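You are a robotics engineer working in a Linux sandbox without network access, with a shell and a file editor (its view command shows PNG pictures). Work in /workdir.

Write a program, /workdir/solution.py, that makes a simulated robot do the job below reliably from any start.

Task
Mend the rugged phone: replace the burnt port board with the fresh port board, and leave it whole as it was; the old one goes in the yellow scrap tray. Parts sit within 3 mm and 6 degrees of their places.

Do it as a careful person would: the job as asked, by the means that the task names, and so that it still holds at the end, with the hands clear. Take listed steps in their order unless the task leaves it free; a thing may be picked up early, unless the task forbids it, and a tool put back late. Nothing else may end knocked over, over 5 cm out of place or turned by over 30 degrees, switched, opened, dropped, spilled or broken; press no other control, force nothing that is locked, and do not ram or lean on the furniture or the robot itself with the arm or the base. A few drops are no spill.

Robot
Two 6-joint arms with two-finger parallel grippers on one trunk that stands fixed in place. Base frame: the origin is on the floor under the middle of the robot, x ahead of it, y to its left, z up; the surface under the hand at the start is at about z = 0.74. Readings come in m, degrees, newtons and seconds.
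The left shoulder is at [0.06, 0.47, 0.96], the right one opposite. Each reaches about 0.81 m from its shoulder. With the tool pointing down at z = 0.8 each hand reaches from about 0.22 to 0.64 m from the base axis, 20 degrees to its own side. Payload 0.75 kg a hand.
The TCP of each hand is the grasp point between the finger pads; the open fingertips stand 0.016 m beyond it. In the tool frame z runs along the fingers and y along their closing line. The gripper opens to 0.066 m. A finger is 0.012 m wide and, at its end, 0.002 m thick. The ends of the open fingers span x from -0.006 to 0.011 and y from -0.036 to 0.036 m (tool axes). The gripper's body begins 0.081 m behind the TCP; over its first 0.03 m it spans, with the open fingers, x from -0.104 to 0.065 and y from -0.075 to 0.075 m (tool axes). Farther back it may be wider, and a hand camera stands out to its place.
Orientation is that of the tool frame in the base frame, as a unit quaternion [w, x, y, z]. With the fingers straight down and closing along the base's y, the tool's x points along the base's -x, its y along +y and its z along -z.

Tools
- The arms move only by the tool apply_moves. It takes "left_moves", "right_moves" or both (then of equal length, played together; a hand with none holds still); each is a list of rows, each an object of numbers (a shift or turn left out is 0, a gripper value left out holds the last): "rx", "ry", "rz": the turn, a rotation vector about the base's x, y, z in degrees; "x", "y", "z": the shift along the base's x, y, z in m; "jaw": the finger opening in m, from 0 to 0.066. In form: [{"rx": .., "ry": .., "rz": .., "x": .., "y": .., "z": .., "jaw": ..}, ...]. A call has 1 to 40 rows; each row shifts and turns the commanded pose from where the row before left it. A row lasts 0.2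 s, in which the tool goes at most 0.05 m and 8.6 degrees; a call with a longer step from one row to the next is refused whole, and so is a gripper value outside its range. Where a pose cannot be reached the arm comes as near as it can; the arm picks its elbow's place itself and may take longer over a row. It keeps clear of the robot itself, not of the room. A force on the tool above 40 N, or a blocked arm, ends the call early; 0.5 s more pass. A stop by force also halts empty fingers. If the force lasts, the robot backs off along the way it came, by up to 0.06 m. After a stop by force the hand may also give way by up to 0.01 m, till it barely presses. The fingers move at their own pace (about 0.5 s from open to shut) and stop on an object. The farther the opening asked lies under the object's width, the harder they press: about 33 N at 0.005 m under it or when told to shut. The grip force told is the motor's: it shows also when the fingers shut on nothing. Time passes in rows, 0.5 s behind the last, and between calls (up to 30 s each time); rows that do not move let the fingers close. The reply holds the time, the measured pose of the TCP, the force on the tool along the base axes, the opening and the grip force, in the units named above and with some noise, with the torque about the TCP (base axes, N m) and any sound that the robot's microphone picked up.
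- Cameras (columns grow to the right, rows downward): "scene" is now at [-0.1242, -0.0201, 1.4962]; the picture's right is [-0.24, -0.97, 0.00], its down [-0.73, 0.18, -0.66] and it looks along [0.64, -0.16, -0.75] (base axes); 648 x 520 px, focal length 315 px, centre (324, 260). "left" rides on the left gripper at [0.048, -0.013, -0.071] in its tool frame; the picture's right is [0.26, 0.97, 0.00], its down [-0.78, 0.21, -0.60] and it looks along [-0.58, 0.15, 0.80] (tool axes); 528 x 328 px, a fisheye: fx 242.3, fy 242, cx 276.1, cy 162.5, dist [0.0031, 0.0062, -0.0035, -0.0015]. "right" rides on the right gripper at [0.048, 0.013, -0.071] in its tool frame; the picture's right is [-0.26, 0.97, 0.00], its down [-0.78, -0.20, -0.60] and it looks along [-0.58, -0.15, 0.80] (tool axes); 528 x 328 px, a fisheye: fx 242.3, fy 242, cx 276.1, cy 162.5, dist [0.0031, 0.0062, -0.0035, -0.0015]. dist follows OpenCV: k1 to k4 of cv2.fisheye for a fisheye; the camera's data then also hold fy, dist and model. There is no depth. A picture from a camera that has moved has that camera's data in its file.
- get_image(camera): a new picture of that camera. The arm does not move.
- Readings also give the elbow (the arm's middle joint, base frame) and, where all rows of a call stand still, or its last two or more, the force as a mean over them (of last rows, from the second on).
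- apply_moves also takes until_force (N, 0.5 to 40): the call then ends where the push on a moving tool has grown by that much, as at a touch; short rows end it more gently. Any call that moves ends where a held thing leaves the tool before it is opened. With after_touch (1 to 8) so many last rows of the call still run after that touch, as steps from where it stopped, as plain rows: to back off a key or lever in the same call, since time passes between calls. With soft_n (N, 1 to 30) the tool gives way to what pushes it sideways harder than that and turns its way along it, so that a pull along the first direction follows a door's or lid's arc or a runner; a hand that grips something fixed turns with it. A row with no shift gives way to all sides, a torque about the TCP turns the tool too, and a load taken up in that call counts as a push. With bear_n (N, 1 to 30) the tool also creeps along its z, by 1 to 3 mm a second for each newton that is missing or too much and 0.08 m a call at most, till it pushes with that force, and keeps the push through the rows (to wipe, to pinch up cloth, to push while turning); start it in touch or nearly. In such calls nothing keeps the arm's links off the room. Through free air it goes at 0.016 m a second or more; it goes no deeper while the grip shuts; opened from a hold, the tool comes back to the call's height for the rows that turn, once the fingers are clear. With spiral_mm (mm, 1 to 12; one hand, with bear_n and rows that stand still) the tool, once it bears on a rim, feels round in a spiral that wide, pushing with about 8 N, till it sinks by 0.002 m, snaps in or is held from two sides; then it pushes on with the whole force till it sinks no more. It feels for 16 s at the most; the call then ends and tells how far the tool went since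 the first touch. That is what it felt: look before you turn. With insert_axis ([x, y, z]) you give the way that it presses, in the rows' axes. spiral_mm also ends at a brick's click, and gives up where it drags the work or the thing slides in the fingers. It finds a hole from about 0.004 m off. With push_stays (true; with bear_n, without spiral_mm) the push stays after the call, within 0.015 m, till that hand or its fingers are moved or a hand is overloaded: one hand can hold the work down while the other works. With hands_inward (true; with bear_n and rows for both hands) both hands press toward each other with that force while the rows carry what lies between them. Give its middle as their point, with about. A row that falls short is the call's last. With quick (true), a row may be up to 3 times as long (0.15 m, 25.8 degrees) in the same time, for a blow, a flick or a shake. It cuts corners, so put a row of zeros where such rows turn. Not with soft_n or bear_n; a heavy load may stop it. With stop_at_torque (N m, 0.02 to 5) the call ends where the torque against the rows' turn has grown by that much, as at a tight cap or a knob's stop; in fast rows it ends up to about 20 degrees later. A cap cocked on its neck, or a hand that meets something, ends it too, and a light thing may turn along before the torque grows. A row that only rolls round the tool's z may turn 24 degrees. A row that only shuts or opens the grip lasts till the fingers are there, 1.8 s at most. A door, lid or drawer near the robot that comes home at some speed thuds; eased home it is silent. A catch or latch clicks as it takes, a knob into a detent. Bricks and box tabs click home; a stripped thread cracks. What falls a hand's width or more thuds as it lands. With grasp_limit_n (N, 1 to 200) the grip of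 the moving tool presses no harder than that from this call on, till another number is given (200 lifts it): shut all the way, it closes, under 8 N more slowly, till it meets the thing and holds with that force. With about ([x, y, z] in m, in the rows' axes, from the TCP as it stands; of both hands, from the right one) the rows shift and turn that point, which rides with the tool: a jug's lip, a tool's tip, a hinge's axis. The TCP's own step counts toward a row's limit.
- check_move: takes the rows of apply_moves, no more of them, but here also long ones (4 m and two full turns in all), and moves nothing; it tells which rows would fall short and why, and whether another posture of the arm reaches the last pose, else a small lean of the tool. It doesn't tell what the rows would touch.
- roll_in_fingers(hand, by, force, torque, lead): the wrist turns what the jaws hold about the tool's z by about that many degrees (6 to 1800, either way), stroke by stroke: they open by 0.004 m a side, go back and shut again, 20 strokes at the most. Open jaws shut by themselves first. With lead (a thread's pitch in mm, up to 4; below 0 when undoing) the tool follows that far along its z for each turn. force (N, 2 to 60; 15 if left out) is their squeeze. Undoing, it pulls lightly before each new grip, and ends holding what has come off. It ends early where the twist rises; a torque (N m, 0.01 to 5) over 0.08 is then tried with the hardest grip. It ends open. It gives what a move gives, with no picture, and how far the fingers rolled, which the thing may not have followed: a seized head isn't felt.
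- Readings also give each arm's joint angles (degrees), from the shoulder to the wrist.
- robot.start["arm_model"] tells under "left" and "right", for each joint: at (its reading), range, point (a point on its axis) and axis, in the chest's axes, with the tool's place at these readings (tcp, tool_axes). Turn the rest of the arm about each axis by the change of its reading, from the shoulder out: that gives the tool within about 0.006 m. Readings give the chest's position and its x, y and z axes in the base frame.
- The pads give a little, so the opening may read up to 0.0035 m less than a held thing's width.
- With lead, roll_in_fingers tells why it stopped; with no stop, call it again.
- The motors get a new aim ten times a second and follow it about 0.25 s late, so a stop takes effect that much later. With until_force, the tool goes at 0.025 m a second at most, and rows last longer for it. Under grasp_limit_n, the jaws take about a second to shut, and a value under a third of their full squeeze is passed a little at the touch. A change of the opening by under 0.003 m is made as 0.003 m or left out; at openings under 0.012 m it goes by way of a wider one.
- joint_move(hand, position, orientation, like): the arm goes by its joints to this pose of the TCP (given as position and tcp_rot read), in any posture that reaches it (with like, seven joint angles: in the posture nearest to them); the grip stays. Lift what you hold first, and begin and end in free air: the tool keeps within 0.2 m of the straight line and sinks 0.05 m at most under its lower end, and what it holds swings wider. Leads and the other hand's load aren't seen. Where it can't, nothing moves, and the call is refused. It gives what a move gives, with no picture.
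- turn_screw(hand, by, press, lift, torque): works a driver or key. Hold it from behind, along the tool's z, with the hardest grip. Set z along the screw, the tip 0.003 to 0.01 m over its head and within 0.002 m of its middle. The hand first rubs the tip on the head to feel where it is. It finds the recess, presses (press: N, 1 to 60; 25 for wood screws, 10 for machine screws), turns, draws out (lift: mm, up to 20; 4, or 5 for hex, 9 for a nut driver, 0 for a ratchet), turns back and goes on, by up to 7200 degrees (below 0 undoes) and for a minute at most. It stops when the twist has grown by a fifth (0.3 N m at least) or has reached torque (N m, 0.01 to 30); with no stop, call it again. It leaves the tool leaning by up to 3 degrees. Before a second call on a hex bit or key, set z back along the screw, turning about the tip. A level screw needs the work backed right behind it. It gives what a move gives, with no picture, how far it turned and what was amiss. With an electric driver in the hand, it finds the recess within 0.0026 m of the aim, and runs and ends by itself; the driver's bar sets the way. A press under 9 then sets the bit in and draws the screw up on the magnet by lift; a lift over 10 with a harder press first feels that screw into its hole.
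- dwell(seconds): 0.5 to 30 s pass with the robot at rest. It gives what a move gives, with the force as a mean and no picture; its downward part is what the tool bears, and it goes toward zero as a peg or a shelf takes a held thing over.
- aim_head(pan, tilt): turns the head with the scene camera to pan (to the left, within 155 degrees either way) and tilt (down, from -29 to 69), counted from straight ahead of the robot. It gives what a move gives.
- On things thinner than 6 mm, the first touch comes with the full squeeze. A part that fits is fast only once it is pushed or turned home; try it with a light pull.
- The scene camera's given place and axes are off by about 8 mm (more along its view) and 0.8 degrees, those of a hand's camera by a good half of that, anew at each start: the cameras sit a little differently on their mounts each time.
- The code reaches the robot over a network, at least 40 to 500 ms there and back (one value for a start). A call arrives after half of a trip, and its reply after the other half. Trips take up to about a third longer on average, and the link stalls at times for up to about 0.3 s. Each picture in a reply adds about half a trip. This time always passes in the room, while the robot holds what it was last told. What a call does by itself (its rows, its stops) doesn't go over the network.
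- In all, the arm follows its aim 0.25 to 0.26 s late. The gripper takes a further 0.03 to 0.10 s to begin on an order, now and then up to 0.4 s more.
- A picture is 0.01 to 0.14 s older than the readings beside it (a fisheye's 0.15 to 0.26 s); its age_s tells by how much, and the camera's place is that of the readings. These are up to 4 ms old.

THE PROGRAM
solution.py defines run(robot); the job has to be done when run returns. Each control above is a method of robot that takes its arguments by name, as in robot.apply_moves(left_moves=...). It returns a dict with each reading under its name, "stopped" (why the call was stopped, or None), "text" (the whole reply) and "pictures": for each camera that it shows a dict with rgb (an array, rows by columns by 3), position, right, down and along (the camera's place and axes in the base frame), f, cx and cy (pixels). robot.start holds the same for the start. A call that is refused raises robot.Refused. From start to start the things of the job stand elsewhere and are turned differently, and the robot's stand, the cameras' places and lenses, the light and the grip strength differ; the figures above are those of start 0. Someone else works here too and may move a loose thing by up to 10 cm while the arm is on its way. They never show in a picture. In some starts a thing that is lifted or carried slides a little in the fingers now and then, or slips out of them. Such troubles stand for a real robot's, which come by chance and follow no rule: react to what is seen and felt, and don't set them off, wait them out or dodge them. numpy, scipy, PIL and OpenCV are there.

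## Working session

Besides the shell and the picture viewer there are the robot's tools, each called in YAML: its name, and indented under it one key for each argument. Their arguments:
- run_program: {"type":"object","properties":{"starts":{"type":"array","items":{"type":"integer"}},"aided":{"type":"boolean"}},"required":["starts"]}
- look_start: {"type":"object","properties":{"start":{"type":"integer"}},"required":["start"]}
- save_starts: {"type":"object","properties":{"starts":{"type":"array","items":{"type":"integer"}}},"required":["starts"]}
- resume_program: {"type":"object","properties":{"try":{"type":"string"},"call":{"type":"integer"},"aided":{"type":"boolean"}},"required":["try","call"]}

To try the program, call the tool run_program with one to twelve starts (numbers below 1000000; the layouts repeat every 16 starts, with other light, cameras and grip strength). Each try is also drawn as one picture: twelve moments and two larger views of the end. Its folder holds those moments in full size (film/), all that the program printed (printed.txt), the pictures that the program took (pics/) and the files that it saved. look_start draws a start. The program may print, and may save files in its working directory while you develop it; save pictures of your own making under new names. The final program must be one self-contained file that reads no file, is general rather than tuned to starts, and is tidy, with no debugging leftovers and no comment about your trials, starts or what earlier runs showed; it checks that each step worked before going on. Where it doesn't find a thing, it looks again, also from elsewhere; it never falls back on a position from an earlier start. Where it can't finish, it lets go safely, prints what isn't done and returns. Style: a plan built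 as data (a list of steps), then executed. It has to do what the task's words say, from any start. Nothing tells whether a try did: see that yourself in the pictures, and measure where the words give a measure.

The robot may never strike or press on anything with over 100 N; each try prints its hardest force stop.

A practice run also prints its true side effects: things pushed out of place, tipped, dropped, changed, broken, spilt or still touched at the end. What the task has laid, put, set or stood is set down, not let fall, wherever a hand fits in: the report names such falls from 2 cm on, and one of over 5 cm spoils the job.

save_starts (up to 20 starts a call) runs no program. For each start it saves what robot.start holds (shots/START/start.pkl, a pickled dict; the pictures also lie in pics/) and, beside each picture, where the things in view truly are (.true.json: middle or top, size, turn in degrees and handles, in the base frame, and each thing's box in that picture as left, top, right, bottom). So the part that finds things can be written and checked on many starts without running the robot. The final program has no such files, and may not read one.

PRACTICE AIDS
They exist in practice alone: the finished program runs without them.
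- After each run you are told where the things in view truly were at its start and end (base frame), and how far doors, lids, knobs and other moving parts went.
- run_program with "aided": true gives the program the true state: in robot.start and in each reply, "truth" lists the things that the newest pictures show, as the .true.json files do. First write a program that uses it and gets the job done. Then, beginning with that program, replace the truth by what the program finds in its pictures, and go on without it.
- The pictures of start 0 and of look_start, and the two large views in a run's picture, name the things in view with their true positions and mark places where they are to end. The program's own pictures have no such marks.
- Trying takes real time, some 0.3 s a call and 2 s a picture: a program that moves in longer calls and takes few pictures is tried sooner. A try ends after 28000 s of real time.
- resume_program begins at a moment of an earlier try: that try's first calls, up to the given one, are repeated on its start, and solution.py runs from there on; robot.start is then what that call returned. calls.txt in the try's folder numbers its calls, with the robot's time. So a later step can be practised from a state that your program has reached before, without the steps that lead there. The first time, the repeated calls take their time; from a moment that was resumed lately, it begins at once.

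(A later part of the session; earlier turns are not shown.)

```bash
cd /workdir && cat src/d_arm.py src/e_bench.py
```

```text
# ---------------------------------------------------------------- the arm

JOINTS = [0, 1, 3, 4, 5, 6]
PLAY = np.array([0.3, 0.8, 0.3, 0.18, 0.1, 0.25]) * DEG
SAG = np.array([0.0, 2.3, 1.3, 0.0, 0.0, 0.0]) * DEG
SHOULDER_MOST = 66.0 * DEG
ELBOW_LEAST = 28.0 * DEG
WRIST_LEAST = 6.0 * DEG
STILL = {"x": 0.0}
ROW_KEYS = ("x", "y", "z", "rx", "ry", "rz")
CREEP_TIME = np.array([15.0, 40.0, 12.0, 30.0, 30.0, 40.0])
SMALL_TURN = np.array([0.1, 0.08, 0.15, 0.1, 0.05, 0.15]) * DEG


class Chain:
    """The arm's kinematics."""

    def __init__(self, start):
        model, chest = start["arm_model"]["right"], np.array(start["chest position"])
        self.zero = np.radians(model["at"])[JOINTS]
        self.range = np.radians(model["range"])[JOINTS]
        self.range[1, 1], self.range[2, 0], self.range[4, 0] = SHOULDER_MOST, ELBOW_LEAST, WRIST_LEAST
        self.points = np.array(model["point"])[JOINTS] + chest
        axes = np.array(model["axis"])[JOINTS]
        self.axes = axes / np.linalg.norm(axes, axis=1, keepdims=True)
        self.tool = pose(model["tcp"] + chest, Rotation.from_matrix(np.transpose(model["tool_axes"])).as_matrix())

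    def forward(self, joints):
        """The tool's pose and its Jacobian."""
        turns = Rotation.from_rotvec(self.axes * (joints - self.zero)[:, None]).as_matrix()
        link, axes, points = np.eye(4), [], []
        for axis, point, rotation in zip(self.axes, self.points, turns):
            axes.append(link[:3, :3] @ axis)
            points.append(apply(link, point))
            link = link @ pose(point - rotation @ point, rotation)
        tool = link @ self.tool
        return tool, np.vstack([np.cross(axes, tool[:3, 3] - np.array(points)).T, np.transpose(axes)])

    def solve(self, target, joints):
        """The joint angles next to the given ones that put the tool at the target; None if there are none."""
        for _ in range(40):
            tool, jacobian = self.forward(joints)
            step = np.linalg.solve(jacobian.T @ jacobian + 1e-7 * np.eye(6), jacobian.T @ gap(target, tool))
            joints = joints + step * min(1, 0.3 / (abs(step).max() + 1e-12))
            if abs(step).max() < 1e-6:
                return joints
        return None

    def allows(self, joints, margin=0):
        low, high = self.range.T
        return joints is not None and ((joints > low + margin) & (joints < high - margin)).all()

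    def posture(self, target):
        """The joint angles, with the elbow up, that put the tool at the target; None if there are none."""
        away = target[:3, 3] - self.points[0]
        bearing = np.degrees(np.arctan2(away[1], away[0]))
        return self.solve(target, np.radians([bearing, 40, 65, 0, 75, wrap(bearing - yaw_of(target) + 180)]))


class Arm:
    """The right arm. A joint follows only once its aim leads it by its play, and it sags under gravity."""

    def __init__(self, robot):
        self.robot, self.chain, self.heard = robot, Chain(robot.start), []
        self.play, self.lead, self.offset, self.free_offset = PLAY * 0.9, np.zeros(6), np.zeros(6), np.zeros(6)
        self.time = robot.start["time"]
        self.note(robot.start)
        self.aim = self.joints.copy()

    def note(self, reply):
        w, *xyz = reply["right_tcp_rot"]
        read = pose(reply["right_position"], Rotation.from_quat([*xyz, w]).as_matrix())
        joints = np.radians(reply["right_joint angles"])[JOINTS]
        tool, jacobian = self.chain.forward(joints)
        weights = 1 / spread(0.1, 0.045)
        matrix = np.vstack([jacobian * weights[:, None], np.eye(6) / (0.03 * DEG)])
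        self.joints = joints + np.linalg.lstsq(matrix, np.r_[gap(read, tool) * weights, np.zeros(6)], rcond=None)[0]
        self.read, self.jacobian = self.chain.forward(self.joints)
        self.width, self.twist = reply["right_grip_width"], reply["right_ft_torque"][2]
        for line in reply["text"].splitlines():
            self.heard += line.replace(",", " ").split()[1:] if line.startswith("heard:") else []
        self.lead *= np.exp((self.time - reply["time"]) / CREEP_TIME)
        self.time = reply["time"]

    def aim_for(self, joints, lead=0):
        """The aim that leads these joint angles by so much, with the sag made up for."""
        return joints - SAG * abs(self.chain.forward(joints)[1][2]) + self.offset + lead

    def anchor(self):
        """Set the aim outright, since rows only ever add to it."""
        self.offset, self.lead = self.free_offset, np.zeros(6)
        self.aim = self.aim_for(self.joints)
        target = self.chain.forward(self.aim)[0]
        orientation = np.roll(Rotation.from_matrix(target[:3, :3]).as_quat(), 1)
        like = np.insert(np.degrees(self.aim), 2, 0.0)
        self.note(self.robot.joint_move(hand="right", position=target[:3, 3].tolist(),
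                                        orientation=orientation.tolist(), like=like.tolist()))

    def send(self, aims, free=True):
        """Lead the aim through some joint angles. In free air, learn how far off they end."""
        rows, lead, last = [], self.lead, self.chain.forward(self.aim)[0]
        for aim in aims:
            target = self.chain.forward(aim)[0]
            step = gap(target, last)
            count = int(max(np.linalg.norm(step[:3]) / 0.049, np.linalg.norm(step[3:]) / (8.5 * DEG))) + 1
            rows += [dict(zip(ROW_KEYS, (step / count / spread(1 / MM, 1)).tolist()))] * count
            lead, last, self.aim = np.clip(lead + aim - self.aim, -self.play, self.play), target, aim
        for first in range(0, len(rows), 39):
            self.play_rows(rows[first:first + 39] + [STILL])
        self.lead = lead
        if free:
            self.offset = self.offset + 0.3 * (self.aim - self.aim_for(self.joints, self.lead))

    def play_rows(self, rows, **options):
        reply = self.robot.apply_moves(right_moves=rows, **options)
        self.note(reply)
        if reply["stopped"]:
            raise Trouble(f"the arm was {reply['stopped']}")

    def path(self, start, targets, stride):
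        """Joint angles along straight lines through some poses."""
        path = [self.joints]
        for target in targets:
            step = gap(target, start)
            count = int(max(np.linalg.norm(step[:3]) / stride, np.linalg.norm(step[3:]) / (7.5 * DEG))) + 1
            for k in range(1, count + 1):
                path.append(self.chain.solve(shifted(start, step * k / count), path[-1]))
                if path[-1] is None:
                    break
            if not self.chain.allows(path[-1]):
                raise Trouble("a pose is out of reach")
            start = target

    def glide(self, *targets, stride=0.04, free=True):
        """Go straight through some poses, to within a few millimetres."""
        path = self.path(self.read, targets, stride)
        leads = np.clip(np.diff(path, axis=0) * 6, -self.play, self.play)
        aims = [self.aim_for(joints, lead) for joints, lead in zip(path[1:], leads)]
        self.send([self.aim_for(path[0], 0.7 * leads[0])] + aims + [aims[-1], self.aim_for(path[-1])], free)
        self.free_offset = self.offset

    def push(self, step, rows=1):
        """Shift the aim, and with six numbers turn it, without regard to the play."""
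        start, aims = self.chain.forward(self.aim)[0], [self.aim]
        for k in range(1, rows + 1):
            aims.append(self.chain.solve(shifted(start, np.asarray(step) * k / rows), aims[-1]))
            if aims[-1] is None:
                raise Trouble("a pose is out of reach")
        self.send(aims[1:], free=False)

    def hop(self, target):
        """A short move in which only the joints that must turn are led past their play."""
        step = np.linalg.solve(self.jacobian, gap(target, self.read))
        goal, sides = self.joints + step, np.clip(step / SMALL_TURN, -1, 1)
        self.send([self.aim_for(goal, sides * self.play)] * 2 + [self.aim_for(goal)])
        self.play = np.clip(self.play + 0.2 * sides * (goal - self.joints), 0.6 * PLAY, 1.4 * PLAY)
        if np.linalg.norm(self.jacobian[:3] @ (self.offset - self.free_offset)) > 7 * MM:
            raise Trouble("something holds the hand back")

    def trim(self, error, point, urge):
        """Work off a small level error of a point by shifting the aim only, since every turn of the aim jolts the tool.

        Sideways the base joint creeps. Outward the wrist follows, as the shoulder's aim moves within its play.
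        """
        rates = self.jacobian[:3] + np.cross(self.jacobian[3:].T, point - self.read[:3, 3]).T
        sideways, outward = np.linalg.solve(rates[:2, [0, 4]], error[:2])
        slack = abs(np.sign(outward) * self.play[4] - self.lead[4])
        step = np.zeros(6)
        step[0] = (self.aim_for(self.joints) - self.aim)[0] + urge * np.clip(6 * sideways, -self.play[0], self.play[0])
        step[4] = 0.7 * outward + 0.5 * np.clip(outward / (0.1 * DEG), -1, 1) * slack
        step[1] = -step[4]
        self.push(self.jacobian[:3] @ step)

    def settle(self, target, frame, within, tries):
        """Bring a frame that rides on the tool to where it is with the tool at the target, within six bounds."""
        trims = 0
        for _ in range(tries):
            error = gap(target @ frame, self.read @ frame)
            off = abs(error) > within
            if not off.any():
                return
            if off[2:].any() or np.linalg.norm(error[:2]) > 1.8 * MM or trims == 7:
                self.hop(target)
                trims = 0
            else:
                self.trim(error, (self.read @ frame)[:3, 3], 0.9 + 0.08 * trims)
                trims += 1

    def jaws(self, width):
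        self.play_rows([{"jaw": float(width)}, STILL])

    def grip(self):
        """Shut gently, so that the arm gives way to a part that is off centre, and then squeeze."""
        for limit in (8, 200):
            self.play_rows([{"jaw": 0.0}, STILL], grasp_limit_n=limit)

    def press(self, force):
        """Push along the fingers with some force, and draw back."""
        self.play_rows([STILL] * 12, bear_n=force)
        self.play_rows([{"z": 0.008}] * 4 + [STILL])
        self.anchor()


# ---------------------------------------------------------------- the bench

MAP_CELL = 2 * MM
MAP_REACH = 0.36
ARM_REACH = 0.58
MOST_TURNED = {"speaker": 45, "upturned speaker": 45, "fresh board": 180}
QUARTER_TURNS = [flat_pose(0, 0, 0, yaw) for yaw in (0, 90, -90, 180)]


def agrees(match, share=0.5):
    return match.count >= 12 and match.share >= share


def track(view, bodies, body, lattices, doubt):
    """Move a body by a step out of some lattices, if the picture then shows it clearly better. Returns its match."""
    kept = best = body.pose
    match = fit([view], bodies, {body: FIXED}, (2,))[body]
    for steps in lattices:
        body.pose = kept
        scan([view], bodies, body, steps)
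        moved = fit([view], bodies, {body: doubt}, (3, 2, 2), {body: kept})[body]
        if agrees(moved, max(match.share + 0.08, 0.45)):
            best, match = body.pose, moved
    body.pose = best
    return match


def showing(views, body, match):
    """The share of a body's edges that agree, counting those too that other things would hide or wash out."""
    bare = sum(len(shape_marks(view, body, [body]).points) for view in views)
    return match.share * match.count / max(match.count, bare, 12)


def looseness(bodies):
    """How far each body may have shifted between two looks."""
    return {body: FIXED if body.name == "holder" else FLAT for body in bodies}


class Bench:
    """The things whose places are known, and a map of the distance to everything else."""

    def __init__(self):
        self.shapes = {name: Shape(name) for name in SHAPES}
        self.things, self.last_seen, self.middle = {}, {}, None
        self.clearance = np.ones(grid(MAP_REACH, MAP_REACH, MAP_CELL).shape[:2], np.float32)

    def bodies(self, but=None):
        return [body for body in self.things.values() if body is not but]

    def put(self, name, at):
        self.things[name] = Body(self.shapes[name], at, name)

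    def lose(self, name):
        self.last_seen[name] = self.things.pop(name).pose

    def last_pose(self, name):
        """Where a thing was last seen or, if it never was, the middle of the bench before the phone."""
        return self.last_seen.get(name, flat_pose(*self.middle - (0.1, 0), BENCH_Z))

    def seat(self, name):
        return self.things["phone"].pose @ PARTS[name].seat

    def put_phone(self, at):
        """Take the holder to stand at some pose, with the whole phone in it. Returns what shows of them."""
        self.middle = at[:2, 3]
        self.put("holder", at)
        self.put("phone", raised(at, 10 * MM))
        for name in ("cover", "battery", "speaker", "burnt board"):
            self.put(name, self.seat(name))
        return [self.things[name] for name in ("holder", "phone", "cover")]

    def match_phone(self, view):
        """The pose at which a picture shows the closed phone in its holder; or None."""
        told, best = view.pose, (0.6, None)
        looked_at = told[:3, 3] + told[:3, 2] * (BENCH_Z - told[2, 3]) / told[2, 2]
        for at in seek(view, self.shapes["holder"], pose(looked_at)):
            group = self.put_phone(at)
            matches = fit([view], group, {view: spread(10, 1.5), **dict.fromkeys(group, FIXED)}, (4, 3, 2)).values()
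            at, view.pose = told @ inverse(view.pose) @ at, told
            if all(agrees(match, best[0]) for match in matches):
                best = min(match.share for match in matches), at
        return best[1]

    def ground(self, body):
        """Points on what lies under a body. The cover is hollow, and rests on its rim alone."""
        x, y, width, length = body.shape.blocks[0, :4]
        shares = grid(12, 12, 1).reshape(-1, 3) / 12
        shares = shares[abs(shares).max(1) >= (body.name == "cover")]
        places = apply(body.pose, shares * (width / 2 - MM, length / 2 - MM, 0) + (x, y, 0))
        below = [other for other in self.bodies(body) if body.name in PARTS or other.name == "holder"]
        return np.c_[places[:, :2], heights(below, places)]

    def levelled(self, body):
        """The pose in which a body would lie level on most of what is under it."""
        return flat_pose(*body.pose[:2, 3], np.percentile(self.ground(body)[:, 2], 65), yaw_of(body.pose))

    def rested(self, body):
        """The pose in which a body would lie on the highest points under it, with its middle as low as can be."""
        points = self.ground(body)
        places = np.c_[points[:, :2] - body.pose[:2, 3], np.ones(len(points))]
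        along_x, along_y, height = linprog(places.mean(0), -places, -points[:, 2], bounds=(None, None)).x
        level = flat_pose(*body.pose[:2, 3], height, yaw_of(body.pose))
        return shifted(level, np.r_[0, 0, 0, np.arctan([along_y, -along_x, 0])])

    def lodgings(self, body, eye):
        """The poses on the line of sight to a body in which it could lie, level or aslant."""
        seen, poses = body.pose, []
        for height in BENCH_Z + np.arange(0, 40, 5) * MM:
            body.pose = shifted(seen, (eye - seen[:3, 3]) * (height - seen[2, 3]) / (eye[2] - seen[2, 3]))
            for at in (self.levelled(body), self.rested(body)):
                new = all((abs(gap(at, other)) > spread(2, 4))[2:5].any() for other in poses)
                poses += [at] if new and abs(at[2, 3] - height) < 3.5 * MM else []
        return poses

    def refit(self, views, body):
        """Fit a body that may have shifted in its plane. Returns the match."""
        bodies = self.bodies(body) + [body]
        scan(views, bodies, body, lattice(x=(8, 1), y=(8, 1), rz=(8, 2)))
        return fit(views, bodies, {body: 3 * FLAT})[body]

    def refit_askew(self, views, body):
        """Fit a part that may lie level or askew, which takes pictures from two sides. Returns how well it shows."""
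        bodies, start, body.pose = self.bodies(body) + [body], body.pose, self.levelled(body)
        level, flat, rested = showing(views, body, self.refit(views, body)), body.pose, self.rested(body)
        loosely = lambda: (showing(views, body, fit(views, bodies, {body: ASKEW})[body]), body.pose)
        fits = [loosely()]
        for body.pose in [] if fits[0][0] > 0.85 else [flat, rested, start]:
            scan(views, bodies, body, lattice((4, 1), (4, 1), (6, 1.5), (16, 8), (16, 8)))
            fits.append(loosely())
        share, body.pose = max(fits, key=lambda entry: entry[0])
        if share < level or (abs(gap(body.pose, flat)) < spread(0.9, 4))[2:5].all():
            share, body.pose = level, flat
        return share

    def align(self, views, unsure):
        """Fit the cameras of some pictures to one and the same layout of the things, but for an unsure one."""
        loose = {**dict.fromkeys(views, spread(1, 0.4)), **looseness(self.bodies(unsure))}
        fit(views, self.bodies(), loose, (3, 2, 2))

    def forms(self, name):
        return [self.shapes[form] for form in FORMS.get(name, [name])]

    def tell_form(self, views, body):
        """Find on which side a part lies, and which way round. If in doubt, it lies upright and as it did."""
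        start, fits = body.pose, []
        for body.shape in self.forms(body.name):
            for quarter in QUARTER_TURNS:
                body.pose = start @ quarter
                share, count = self.refit(views, body)
                merit = (3 * share - 2) * count + 65 * body.upright - abs(yaw_of(quarter)) / 15
                fits.append((merit, body.shape, body.pose))
        _, body.shape, body.pose = max(fits, key=lambda entry: entry[0])

    def sightings(self, view, body):
        """Where a picture seems to show a body, round the pose that it had: each time a merit and the body there."""
        least = 0.4 if body.upright and body.name in PARTS else 0.65
        for body.pose in seek(view, body.shape, self.levelled(body), MOST_TURNED.get(body.shape.name, 90)):
            for body.pose in self.lodgings(body, view.pose[:3, 3]):
                if self.room(self.clearance, body.pose[:3, 3]) > 0:
                    match = self.refit([view], body)
                    if body.name in PARTS and tilt_of(body.pose) > 2:
                        match = fit([view], self.bodies() + [body], {body: ASKEW})[body]
                    share = showing([view], body, match)
                    if share > least and not self.mistaken(body):
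                        yield share * match.count ** 0.5, Body(body.shape, body.pose, body.name)

    def mistaken(self, body):
        """Whether a body lies just where another of the same size is known to: the two boards look alike."""
        alike = [other for other in self.bodies(body) if np.allclose(other.shape.size, body.shape.size)]
        return any(np.linalg.norm(gap(other.pose, body.pose)[:2]) < 15 * MM for other in alike)

    def locate(self, view, name, last):
        """Seek a thing in a picture, round the pose that it last had. Returns whether it seems to show."""
        found = [entry for shape in self.forms(name) for entry in self.sightings(view, Body(shape, last, name))]
        if found:
            self.things[name] = max(found, key=lambda entry: entry[0])[1]
        return bool(found)

    def map_clutter(self, view):
        """Note, for each place, the distance to the next that shows neither the bench top nor a known thing."""
        places = grid(MAP_REACH, MAP_REACH, MAP_CELL) + (*self.middle, BENCH_Z)
        pixels = view.project(places)
        seen = view.sees(pixels)
        view.hide([corners for body in self.bodies() for corners in body.solids()])
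        known = cv2.dilate((seen & ~view.sees(pixels)).astype(np.uint8), np.ones((7, 7), np.uint8)) > 0
        tones = np.log(cv2.GaussianBlur(sample(view.colour, pixels), (0, 0), 1.2) + 1e-3)
        hues = tones - tones.mean(-1, keepdims=True)
        near = seen & ~known & (np.linalg.norm(places[..., :2] - self.middle, axis=-1) < 0.15)
        bare = seen & (np.linalg.norm(hues - np.median(hues[near], axis=0), axis=-1) < 0.09)
        clutter = cv2.morphologyEx((~bare & ~known).astype(np.uint8), cv2.MORPH_OPEN, np.ones((3, 3), np.uint8))
        self.clearance = cv2.distanceTransform(1 - clutter, cv2.DIST_L2, 5) * MAP_CELL

    def cells(self, points):
        return (points[..., :2] - self.middle + MAP_REACH) / MAP_CELL

    def room(self, distances, points):
        return sample(distances, self.cells(points), cv2.INTER_NEAREST)

    def free_spots(self, name, shoulder):
        """Poses, best first, at which a part can lie on the bench within the hand's reach, room and sight."""
        taken = np.zeros(self.clearance.shape, np.uint8)
        for corners in (c for body in self.bodies(self.things[name]) for c in body.solids()):
            cv2.fillConvexPoly(taken, cv2.convexHull(self.cells(corners).round().astype(np.int32)), 1)
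        nearest = np.minimum(cv2.distanceTransform(1 - taken, cv2.DIST_L2, 5) * MAP_CELL, self.clearance)
        on_part, half = GRASPS[name].pose, self.shapes[name].size
        fingers = grid(6 * MM, GRASPS[name].opening / 2 + 6 * MM, 3 * MM).reshape(-1, 3)
        sight = grid(0, 9 * MM, 3 * MM).reshape(-1, 3) + (28 * MM, 0, 0)
        footprint = np.vstack([grid(1, 1, 1 / 6).reshape(-1, 3) * half, apply(on_part, np.vstack([fingers, sight]))])
        places, spots = grid(0.27, 0.27, 5 * MM).reshape(-1, 1, 3) + (*self.middle, BENCH_Z), []
        for yaw in range(-120, 61, 15):
            rotation = turn("z", yaw).T
            room = self.room(nearest, places + footprint @ rotation).min(1)
            tips = places[:, 0] + on_part[:3, 3] @ rotation
            overhead = self.room(self.clearance, tips) * (np.linalg.norm((tips - shoulder)[:, :2], axis=1) < ARM_REACH)
            way = np.linalg.norm(places[:, 0] - self.seat(name)[:3, 3], axis=1)
            merit = 16 * np.minimum(room, 14 * MM) + 3 * np.minimum(overhead, 65 * MM) - way - 0.1 * MM * abs(yaw)
            spots += [(merit[k], (*places[k, 0], yaw)) for k in np.nonzero((room > 5 * MM) & (overhead > 40 * MM))[0]]
        return (flat_pose(*spot) for _, spot in sorted(spots, reverse=True))
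```

run_program:
  starts: [123,124,125,126,127,128,129,130,131,132,133,134]

```text
start 123: the program ran to its end; ended at 397 s after 293 calls; force stops 0; side effects: none; picture: runs/065_start123/film.png
truly, at the start (base frame, m): fresh port board middle [0.323, -0.102, 0.756], turned 168.0 degrees; orange back cover middle [0.5, -0.116, 0.768], turned 180.0 degrees; yellow scrap tray top [0.35, -0.205, 0.744], turned -180.0 degrees; leaflet middle [0.501, -0.423, 0.873], turned 165.0 degrees; board rest middle [0.323, -0.102, 0.746], turned 168.0 degrees; yellow scrap tray middle [0.35, -0.205, 0.752], turned -180.0 degrees; rugged phone middle [0.5, -0.135, 0.759], turned 180.0 degrees
truly, at the end (base frame, m): fresh port board middle [0.499, -0.073, 0.761], turned -180.0 degrees; orange back cover middle [0.5, -0.116, 0.768], turned -180.0 degrees; burnt port board middle [0.35, -0.205, 0.748], turned 180.0 degrees; yellow scrap tray top [0.35, -0.205, 0.744], turned -180.0 degrees; board rest middle [0.323, -0.102, 0.746], turned 168.0 degrees; yellow scrap tray middle [0.35, -0.205, 0.752], turned -180.0 degrees; rugged phone middle [0.5, -0.135, 0.759], turned -180.0 degrees; leaflet middle [0.501, -0.423, 0.873], turned 165.0 degrees
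The phone is mended, and the burnt board lies in the tray.

start 124: the program ran to its end; ended at 449 s after 321 calls; force stops 0; side effects: none; picture: runs/065_start124/film.png
truly, at the start (base frame, m): fresh port board middle [0.344, -0.02, 0.756], turned 169.0 degrees; orange back cover middle [0.5, -0.116, 0.768], turned 180.0 degrees; yellow scrap tray top [0.35, -0.205, 0.744], turned -180.0 degrees; leaflet middle [0.544, -0.433, 0.873], turned -174.0 degrees; yellow scrap tray middle [0.35, -0.205, 0.752], turned -180.0 degrees; rugged phone middle [0.5, -0.135, 0.759], turned 180.0 degrees; board rest middle [0.344, -0.02, 0.746], turned 169.0 degrees
truly, at the end (base frame, m): fresh port board middle [0.5, -0.073, 0.761], turned -180.0 degrees; orange back cover middle [0.5, -0.116, 0.768], turned -180.0 degrees; burnt port board middle [0.348, -0.206, 0.748], turned 180.0 degrees; yellow scrap tray top [0.35, -0.205, 0.744], turned -180.0 degrees; yellow scrap tray middle [0.35, -0.205, 0.752], turned -180.0 degrees; board rest middle [0.344, -0.02, 0.746], turned 169.0 degrees; rugged phone middle [0.5, -0.135, 0.759], turned -180.0 degrees; leaflet middle [0.544, -0.433, 0.873], turned -174.0 degrees
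The phone is mended, and the burnt board lies in the tray.

start 125: the program ran to its end; ended at 423 s after 283 calls; force stops 0; side effects: none; picture: runs/065_start125/film.png
truly, at the start (base frame, m): fresh port board middle [0.333, -0.074, 0.756], turned 155.0 degrees; orange back cover middle [0.5, -0.166, 0.768], turned 180.0 degrees; yellow scrap tray top [0.35, -0.255, 0.744], turned -180.0 degrees; board rest middle [0.333, -0.074, 0.746], turned 155.0 degrees; leaflet middle [0.501, -0.518, 0.873], turned 178.0 degrees; rugged phone middle [0.5, -0.185, 0.759], turned 180.0 degrees; yellow scrap tray middle [0.35, -0.255, 0.752], turned -180.0 degrees
truly, at the end (base frame, m): fresh port board middle [0.5, -0.123, 0.761], turned 180.0 degrees; orange back cover middle [0.5, -0.166, 0.768], turned -180.0 degrees; burnt port board middle [0.348, -0.255, 0.748], turned 180.0 degrees; yellow scrap tray top [0.35, -0.255, 0.744], turned 180.0 degrees; yellow scrap tray middle [0.35, -0.255, 0.752], turned 180.0 degrees; board rest middle [0.333, -0.074, 0.746], turned 155.0 degrees; rugged phone middle [0.5, -0.185, 0.759], turned -180.0 degrees; leaflet middle [0.501, -0.518, 0.873], turned 178.0 degrees
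The phone is mended, and the burnt board lies in the tray.

start 126: the program ran to its end; ended at 401 s after 307 calls; force stops 0; side effects: none; picture: runs/065_start126/film.png
truly, at the start (base frame, m): fresh port board middle [0.328, -0.08, 0.756], turned -174.0 degrees; orange back cover middle [0.5, -0.116, 0.768], turned 180.0 degrees; yellow scrap tray top [0.35, -0.205, 0.744], turned -180.0 degrees; board rest middle [0.328, -0.08, 0.746], turned -174.0 degrees; yellow scrap tray middle [0.35, -0.205, 0.752], turned -180.0 degrees; leaflet middle [0.517, -0.459, 0.873], turned -179.0 degrees; rugged phone middle [0.5, -0.135, 0.759], turned 180.0 degrees
truly, at the end (base frame, m): fresh port board middle [0.5, -0.073, 0.761], turned -180.0 degrees; orange back cover middle [0.5, -0.116, 0.768], turned 180.0 degrees; burnt port board middle [0.35, -0.206, 0.748], turned 180.0 degrees; yellow scrap tray top [0.35, -0.205, 0.744], turned 180.0 degrees; board rest middle [0.328, -0.08, 0.746], turned -174.0 degrees; yellow scrap tray middle [0.35, -0.205, 0.752], turned 180.0 degrees; rugged phone middle [0.5, -0.135, 0.759], turned 180.0 degrees; leaflet middle [0.517, -0.459, 0.873], turned -179.0 degrees
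The phone is mended, and the burnt board lies in the tray.

start 127: the program ran to its end; ended at 325 s after 209 calls; force stops 0; side effects: none; picture: runs/065_start127/film.png
truly, at the start (base frame, m): fresh port board middle [0.343, -0.038, 0.756], turned -164.0 degrees; orange back cover middle [0.5, -0.116, 0.768], turned -180.0 degrees; yellow scrap tray top [0.35, -0.205, 0.744], turned -180.0 degrees; yellow scrap tray middle [0.35, -0.205, 0.752], turned -180.0 degrees; board rest middle [0.343, -0.038, 0.746], turned -164.0 degrees; rugged phone middle [0.5, -0.135, 0.759], turned -180.0 degrees; leaflet middle [0.521, -0.443, 0.873], turned 168.0 degrees
truly, at the end (base frame, m): fresh port board middle [0.499, -0.073, 0.761], turned 180.0 degrees; speaker module middle [0.392, 0.032, 0.744], turned 135.0 degrees; large battery middle [0.38, -0.118, 0.745], turned 91.0 degrees; orange back cover middle [0.61, -0.249, 0.751], turned 150.0 degrees; burnt port board middle [0.35, -0.205, 0.748], turned -180.0 degrees; yellow scrap tray top [0.35, -0.205, 0.744], turned -180.0 degrees; board rest middle [0.343, -0.038, 0.746], turned -164.0 degrees; yellow scrap tray middle [0.35, -0.205, 0.752], turned -180.0 degrees; rugged phone middle [0.5, -0.135, 0.759], turned -180.0 degrees; leaflet middle [0.521, -0.443, 0.873], turned 168.0 degrees
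put the speaker back: the speaker isn't where it was
put the speaker back: the speaker lies out of reach
put the speaker back: the speaker lies out of reach
put the speaker back: the speaker lies out of reach
put the speaker back: the speaker lies out of reach
put the speaker back: the speaker lies out of reach
put the speaker back: the speaker lies out of reach
put the speaker back: the speaker lies out of reach
Not done: put the speaker back; put the battery back; press the cover home; draw the hand away.

start 128: the program ran to its end; ended at 528 s after 283 calls; force stops 0; side effects: none; picture: runs/065_start128/film.png
truly, at the start (base frame, m): fresh port board middle [0.36, -0.071, 0.756], turned -150.0 degrees; orange back cover middle [0.5, -0.116, 0.768], turned 180.0 degrees; yellow scrap tray top [0.35, -0.205, 0.744], turned -180.0 degrees; board rest middle [0.36, -0.071, 0.746], turned -150.0 degrees; yellow scrap tray middle [0.35, -0.205, 0.752], turned -180.0 degrees; rugged phone middle [0.5, -0.135, 0.759], turned 180.0 degrees; leaflet middle [0.529, -0.468, 0.873], turned 174.0 degrees
truly, at the end (base frame, m): fresh port board middle [0.5, -0.073, 0.761], turned -179.0 degrees; orange back cover middle [0.5, -0.116, 0.768], turned -180.0 degrees; burnt port board middle [0.349, -0.206, 0.748], turned 179.0 degrees; yellow scrap tray top [0.35, -0.205, 0.744], turned -180.0 degrees; board rest middle [0.36, -0.071, 0.746], turned -150.0 degrees; yellow scrap tray middle [0.35, -0.205, 0.752], turned -180.0 degrees; rugged phone middle [0.5, -0.135, 0.759], turned -180.0 degrees; leaflet middle [0.529, -0.468, 0.873], turned 174.0 degrees
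The phone is mended, and the burnt board lies in the tray.

start 129: the program ran to its end; ended at 419 s after 296 calls; force stops 0; side effects: none; picture: runs/065_start129/film.png
truly, at the start (base frame, m): fresh port board middle [0.348, -0.057, 0.756], turned 169.0 degrees; orange back cover middle [0.5, -0.116, 0.768], turned -180.0 degrees; yellow scrap tray top [0.37, -0.181, 0.744], turned 174.0 degrees; yellow scrap tray middle [0.37, -0.181, 0.752], turned 174.0 degrees; board rest middle [0.348, -0.057, 0.746], turned 169.0 degrees; leaflet middle [0.505, -0.464, 0.873], turned -175.0 degrees; rugged phone middle [0.5, -0.135, 0.759], turned -180.0 degrees
truly, at the end (base frame, m): fresh port board middle [0.5, -0.073, 0.761], turned -180.0 degrees; orange back cover middle [0.5, -0.116, 0.768], turned -180.0 degrees; burnt port board middle [0.368, -0.181, 0.748], turned 174.0 degrees; yellow scrap tray top [0.37, -0.181, 0.744], turned 174.0 degrees; board rest middle [0.348, -0.057, 0.746], turned 169.0 degrees; yellow scrap tray middle [0.37, -0.181, 0.752], turned 174.0 degrees; rugged phone middle [0.5, -0.135, 0.759], turned -180.0 degrees; leaflet middle [0.505, -0.464, 0.873], turned -175.0 degrees
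The phone is mended, and the burnt board lies in the tray.

start 130: the program ran to its end; ended at 444 s after 298 calls; force stops 0; side effects: none; picture: runs/065_start130/film.png
truly, at the start (base frame, m): fresh port board middle [0.354, -0.047, 0.756], turned -153.0 degrees; orange back cover middle [0.5, -0.116, 0.768], turned 180.0 degrees; yellow scrap tray top [0.357, -0.163, 0.744], turned -176.0 degrees; board rest middle [0.354, -0.047, 0.746], turned -153.0 degrees; yellow scrap tray middle [0.357, -0.163, 0.752], turned -176.0 degrees; leaflet middle [0.527, -0.493, 0.873], turned -174.0 degrees; rugged phone middle [0.5, -0.135, 0.759], turned 180.0 degrees
truly, at the end (base frame, m): fresh port board middle [0.499, -0.073, 0.761], turned -180.0 degrees; orange back cover middle [0.5, -0.116, 0.768], turned -180.0 degrees; burnt port board middle [0.357, -0.163, 0.748], turned -176.0 degrees; yellow scrap tray top [0.357, -0.163, 0.744], turned -176.0 degrees; yellow scrap tray middle [0.357, -0.163, 0.752], turned -176.0 degrees; board rest middle [0.354, -0.047, 0.746], turned -153.0 degrees; rugged phone middle [0.5, -0.135, 0.759], turned -180.0 degrees; leaflet middle [0.527, -0.493, 0.873], turned -174.0 degrees
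The phone is mended, and the burnt board lies in the tray.

start 131: the program ran to its end; ended at 450 s after 286 calls; force stops 0; side effects: none; picture: runs/065_start131/film.png
truly, at the start (base frame, m): fresh port board middle [0.418, -0.067, 0.756], turned 163.0 degrees; orange back cover middle [0.55, -0.166, 0.768], turned 180.0 degrees; yellow scrap tray top [0.4, -0.255, 0.744], turned -180.0 degrees; board rest middle [0.418, -0.067, 0.746], turned 163.0 degrees; leaflet middle [0.571, -0.526, 0.873], turned -172.0 degrees; yellow scrap tray middle [0.4, -0.255, 0.752], turned -180.0 degrees; rugged phone middle [0.55, -0.185, 0.759], turned 180.0 degrees
truly, at the end (base frame, m): fresh port board middle [0.55, -0.123, 0.761], turned -180.0 degrees; orange back cover middle [0.55, -0.166, 0.768], turned -180.0 degrees; burnt port board middle [0.401, -0.257, 0.748], turned 180.0 degrees; yellow scrap tray top [0.4, -0.255, 0.744], turned 180.0 degrees; yellow scrap tray middle [0.4, -0.255, 0.752], turned 180.0 degrees; board rest middle [0.418, -0.067, 0.746], turned 163.0 degrees; rugged phone middle [0.55, -0.185, 0.759], turned -180.0 degrees; leaflet middle [0.571, -0.526, 0.873], turned -172.0 degrees
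The phone is mended, and the burnt board lies in the tray.

start 132: the program ran to its end; ended at 456 s after 302 calls; force stops 0; side effects: none; picture: runs/065_start132/film.png
truly, at the start (base frame, m): fresh port board middle [0.337, -0.024, 0.756], turned 173.0 degrees; orange back cover middle [0.5, -0.116, 0.768], turned 180.0 degrees; yellow scrap tray top [0.35, -0.205, 0.744], turned -180.0 degrees; board rest middle [0.337, -0.024, 0.746], turned 173.0 degrees; leaflet middle [0.515, -0.484, 0.873], turned 176.0 degrees; yellow scrap tray middle [0.35, -0.205, 0.752], turned -180.0 degrees; rugged phone middle [0.5, -0.135, 0.759], turned 180.0 degrees
truly, at the end (base frame, m): fresh port board middle [0.5, -0.072, 0.761], turned 180.0 degrees; orange back cover middle [0.5, -0.115, 0.768], turned -180.0 degrees; burnt port board middle [0.349, -0.206, 0.748], turned -180.0 degrees; yellow scrap tray top [0.35, -0.205, 0.744], turned -180.0 degrees; yellow scrap tray middle [0.35, -0.205, 0.752], turned -180.0 degrees; board rest middle [0.337, -0.024, 0.746], turned 173.0 degrees; rugged phone middle [0.5, -0.135, 0.759], turned -180.0 degrees; leaflet middle [0.515, -0.484, 0.873], turned 176.0 degrees
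put the battery back: the battery isn't where it was
The phone is mended, and the burnt board lies in the tray.

start 133: the program ran to its end; ended at 1121 s after 522 calls; force stops 0; side effects: none; picture: runs/065_start133/film.png
truly, at the start (base frame, m): fresh port board middle [0.331, -0.048, 0.756], turned -148.0 degrees; orange back cover middle [0.5, -0.116, 0.768], turned 180.0 degrees; yellow scrap tray top [0.35, -0.205, 0.744], turned -180.0 degrees; leaflet middle [0.522, -0.489, 0.873], turned -179.0 degrees; board rest middle [0.331, -0.048, 0.746], turned -148.0 degrees; yellow scrap tray middle [0.35, -0.205, 0.752], turned -180.0 degrees; rugged phone middle [0.5, -0.135, 0.759], turned 180.0 degrees
truly, at the end (base frame, m): fresh port board middle [0.5, -0.073, 0.761], turned 180.0 degrees; speaker module middle [0.443, 0.028, 0.744], turned 136.0 degrees; large battery middle [0.375, -0.115, 0.745], turned 105.0 degrees; orange back cover middle [0.499, -0.29, 0.751], turned 89.0 degrees; burnt port board middle [0.35, -0.207, 0.748], turned 180.0 degrees; yellow scrap tray top [0.35, -0.205, 0.744], turned 180.0 degrees; board rest middle [0.331, -0.048, 0.746], turned -148.0 degrees; yellow scrap tray middle [0.35, -0.205, 0.752], turned 180.0 degrees; rugged phone middle [0.5, -0.135, 0.759], turned 180.0 degrees; leaflet middle [0.522, -0.489, 0.873], turned -179.0 degrees
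put the speaker back: the speaker isn't where it was
put the speaker back: the speaker can't be found
put the speaker back: the speaker can't be found
put the speaker back: the speaker can't be found
put the speaker back: the speaker can't be found
put the speaker back: the speaker can't be found
put the speaker back: the speaker can't be found
put the speaker back: the speaker can't be found
Not done: put the speaker back; put the battery back; press the cover home; draw the hand away.

start 134: the program ran to its end; ended at 485 s after 367 calls; force stops 0; side effects: none; picture: runs/065_start134/film.png
truly, at the start (base frame, m): fresh port board middle [0.357, -0.029, 0.756], turned -152.0 degrees; orange back cover middle [0.5, -0.116, 0.768], turned -180.0 degrees; yellow scrap tray top [0.35, -0.205, 0.744], turned -180.0 degrees; board rest middle [0.357, -0.029, 0.746], turned -152.0 degrees; rugged phone middle [0.5, -0.135, 0.759], turned -180.0 degrees; yellow scrap tray middle [0.35, -0.205, 0.752], turned -180.0 degrees; leaflet middle [0.492, -0.446, 0.873], turned -180.0 degrees
truly, at the end (base frame, m): fresh port board middle [0.5, -0.073, 0.761], turned -180.0 degrees; orange back cover middle [0.5, -0.115, 0.768], turned -180.0 degrees; burnt port board middle [0.349, -0.206, 0.748], turned 180.0 degrees; yellow scrap tray top [0.35, -0.205, 0.744], turned -180.0 degrees; yellow scrap tray middle [0.35, -0.205, 0.752], turned -180.0 degrees; board rest middle [0.357, -0.029, 0.746], turned -152.0 degrees; rugged phone middle [0.5, -0.135, 0.759], turned -180.0 degrees; leaflet middle [0.492, -0.446, 0.873], turned -180.0 degrees
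press the cover home: the cover doesn't come to rest over its seat
press the cover home: the cover doesn't come to rest over its seat
press the cover home: the cover doesn't come to rest over its seat
The phone is mended, and the burnt board lies in the tray.
```

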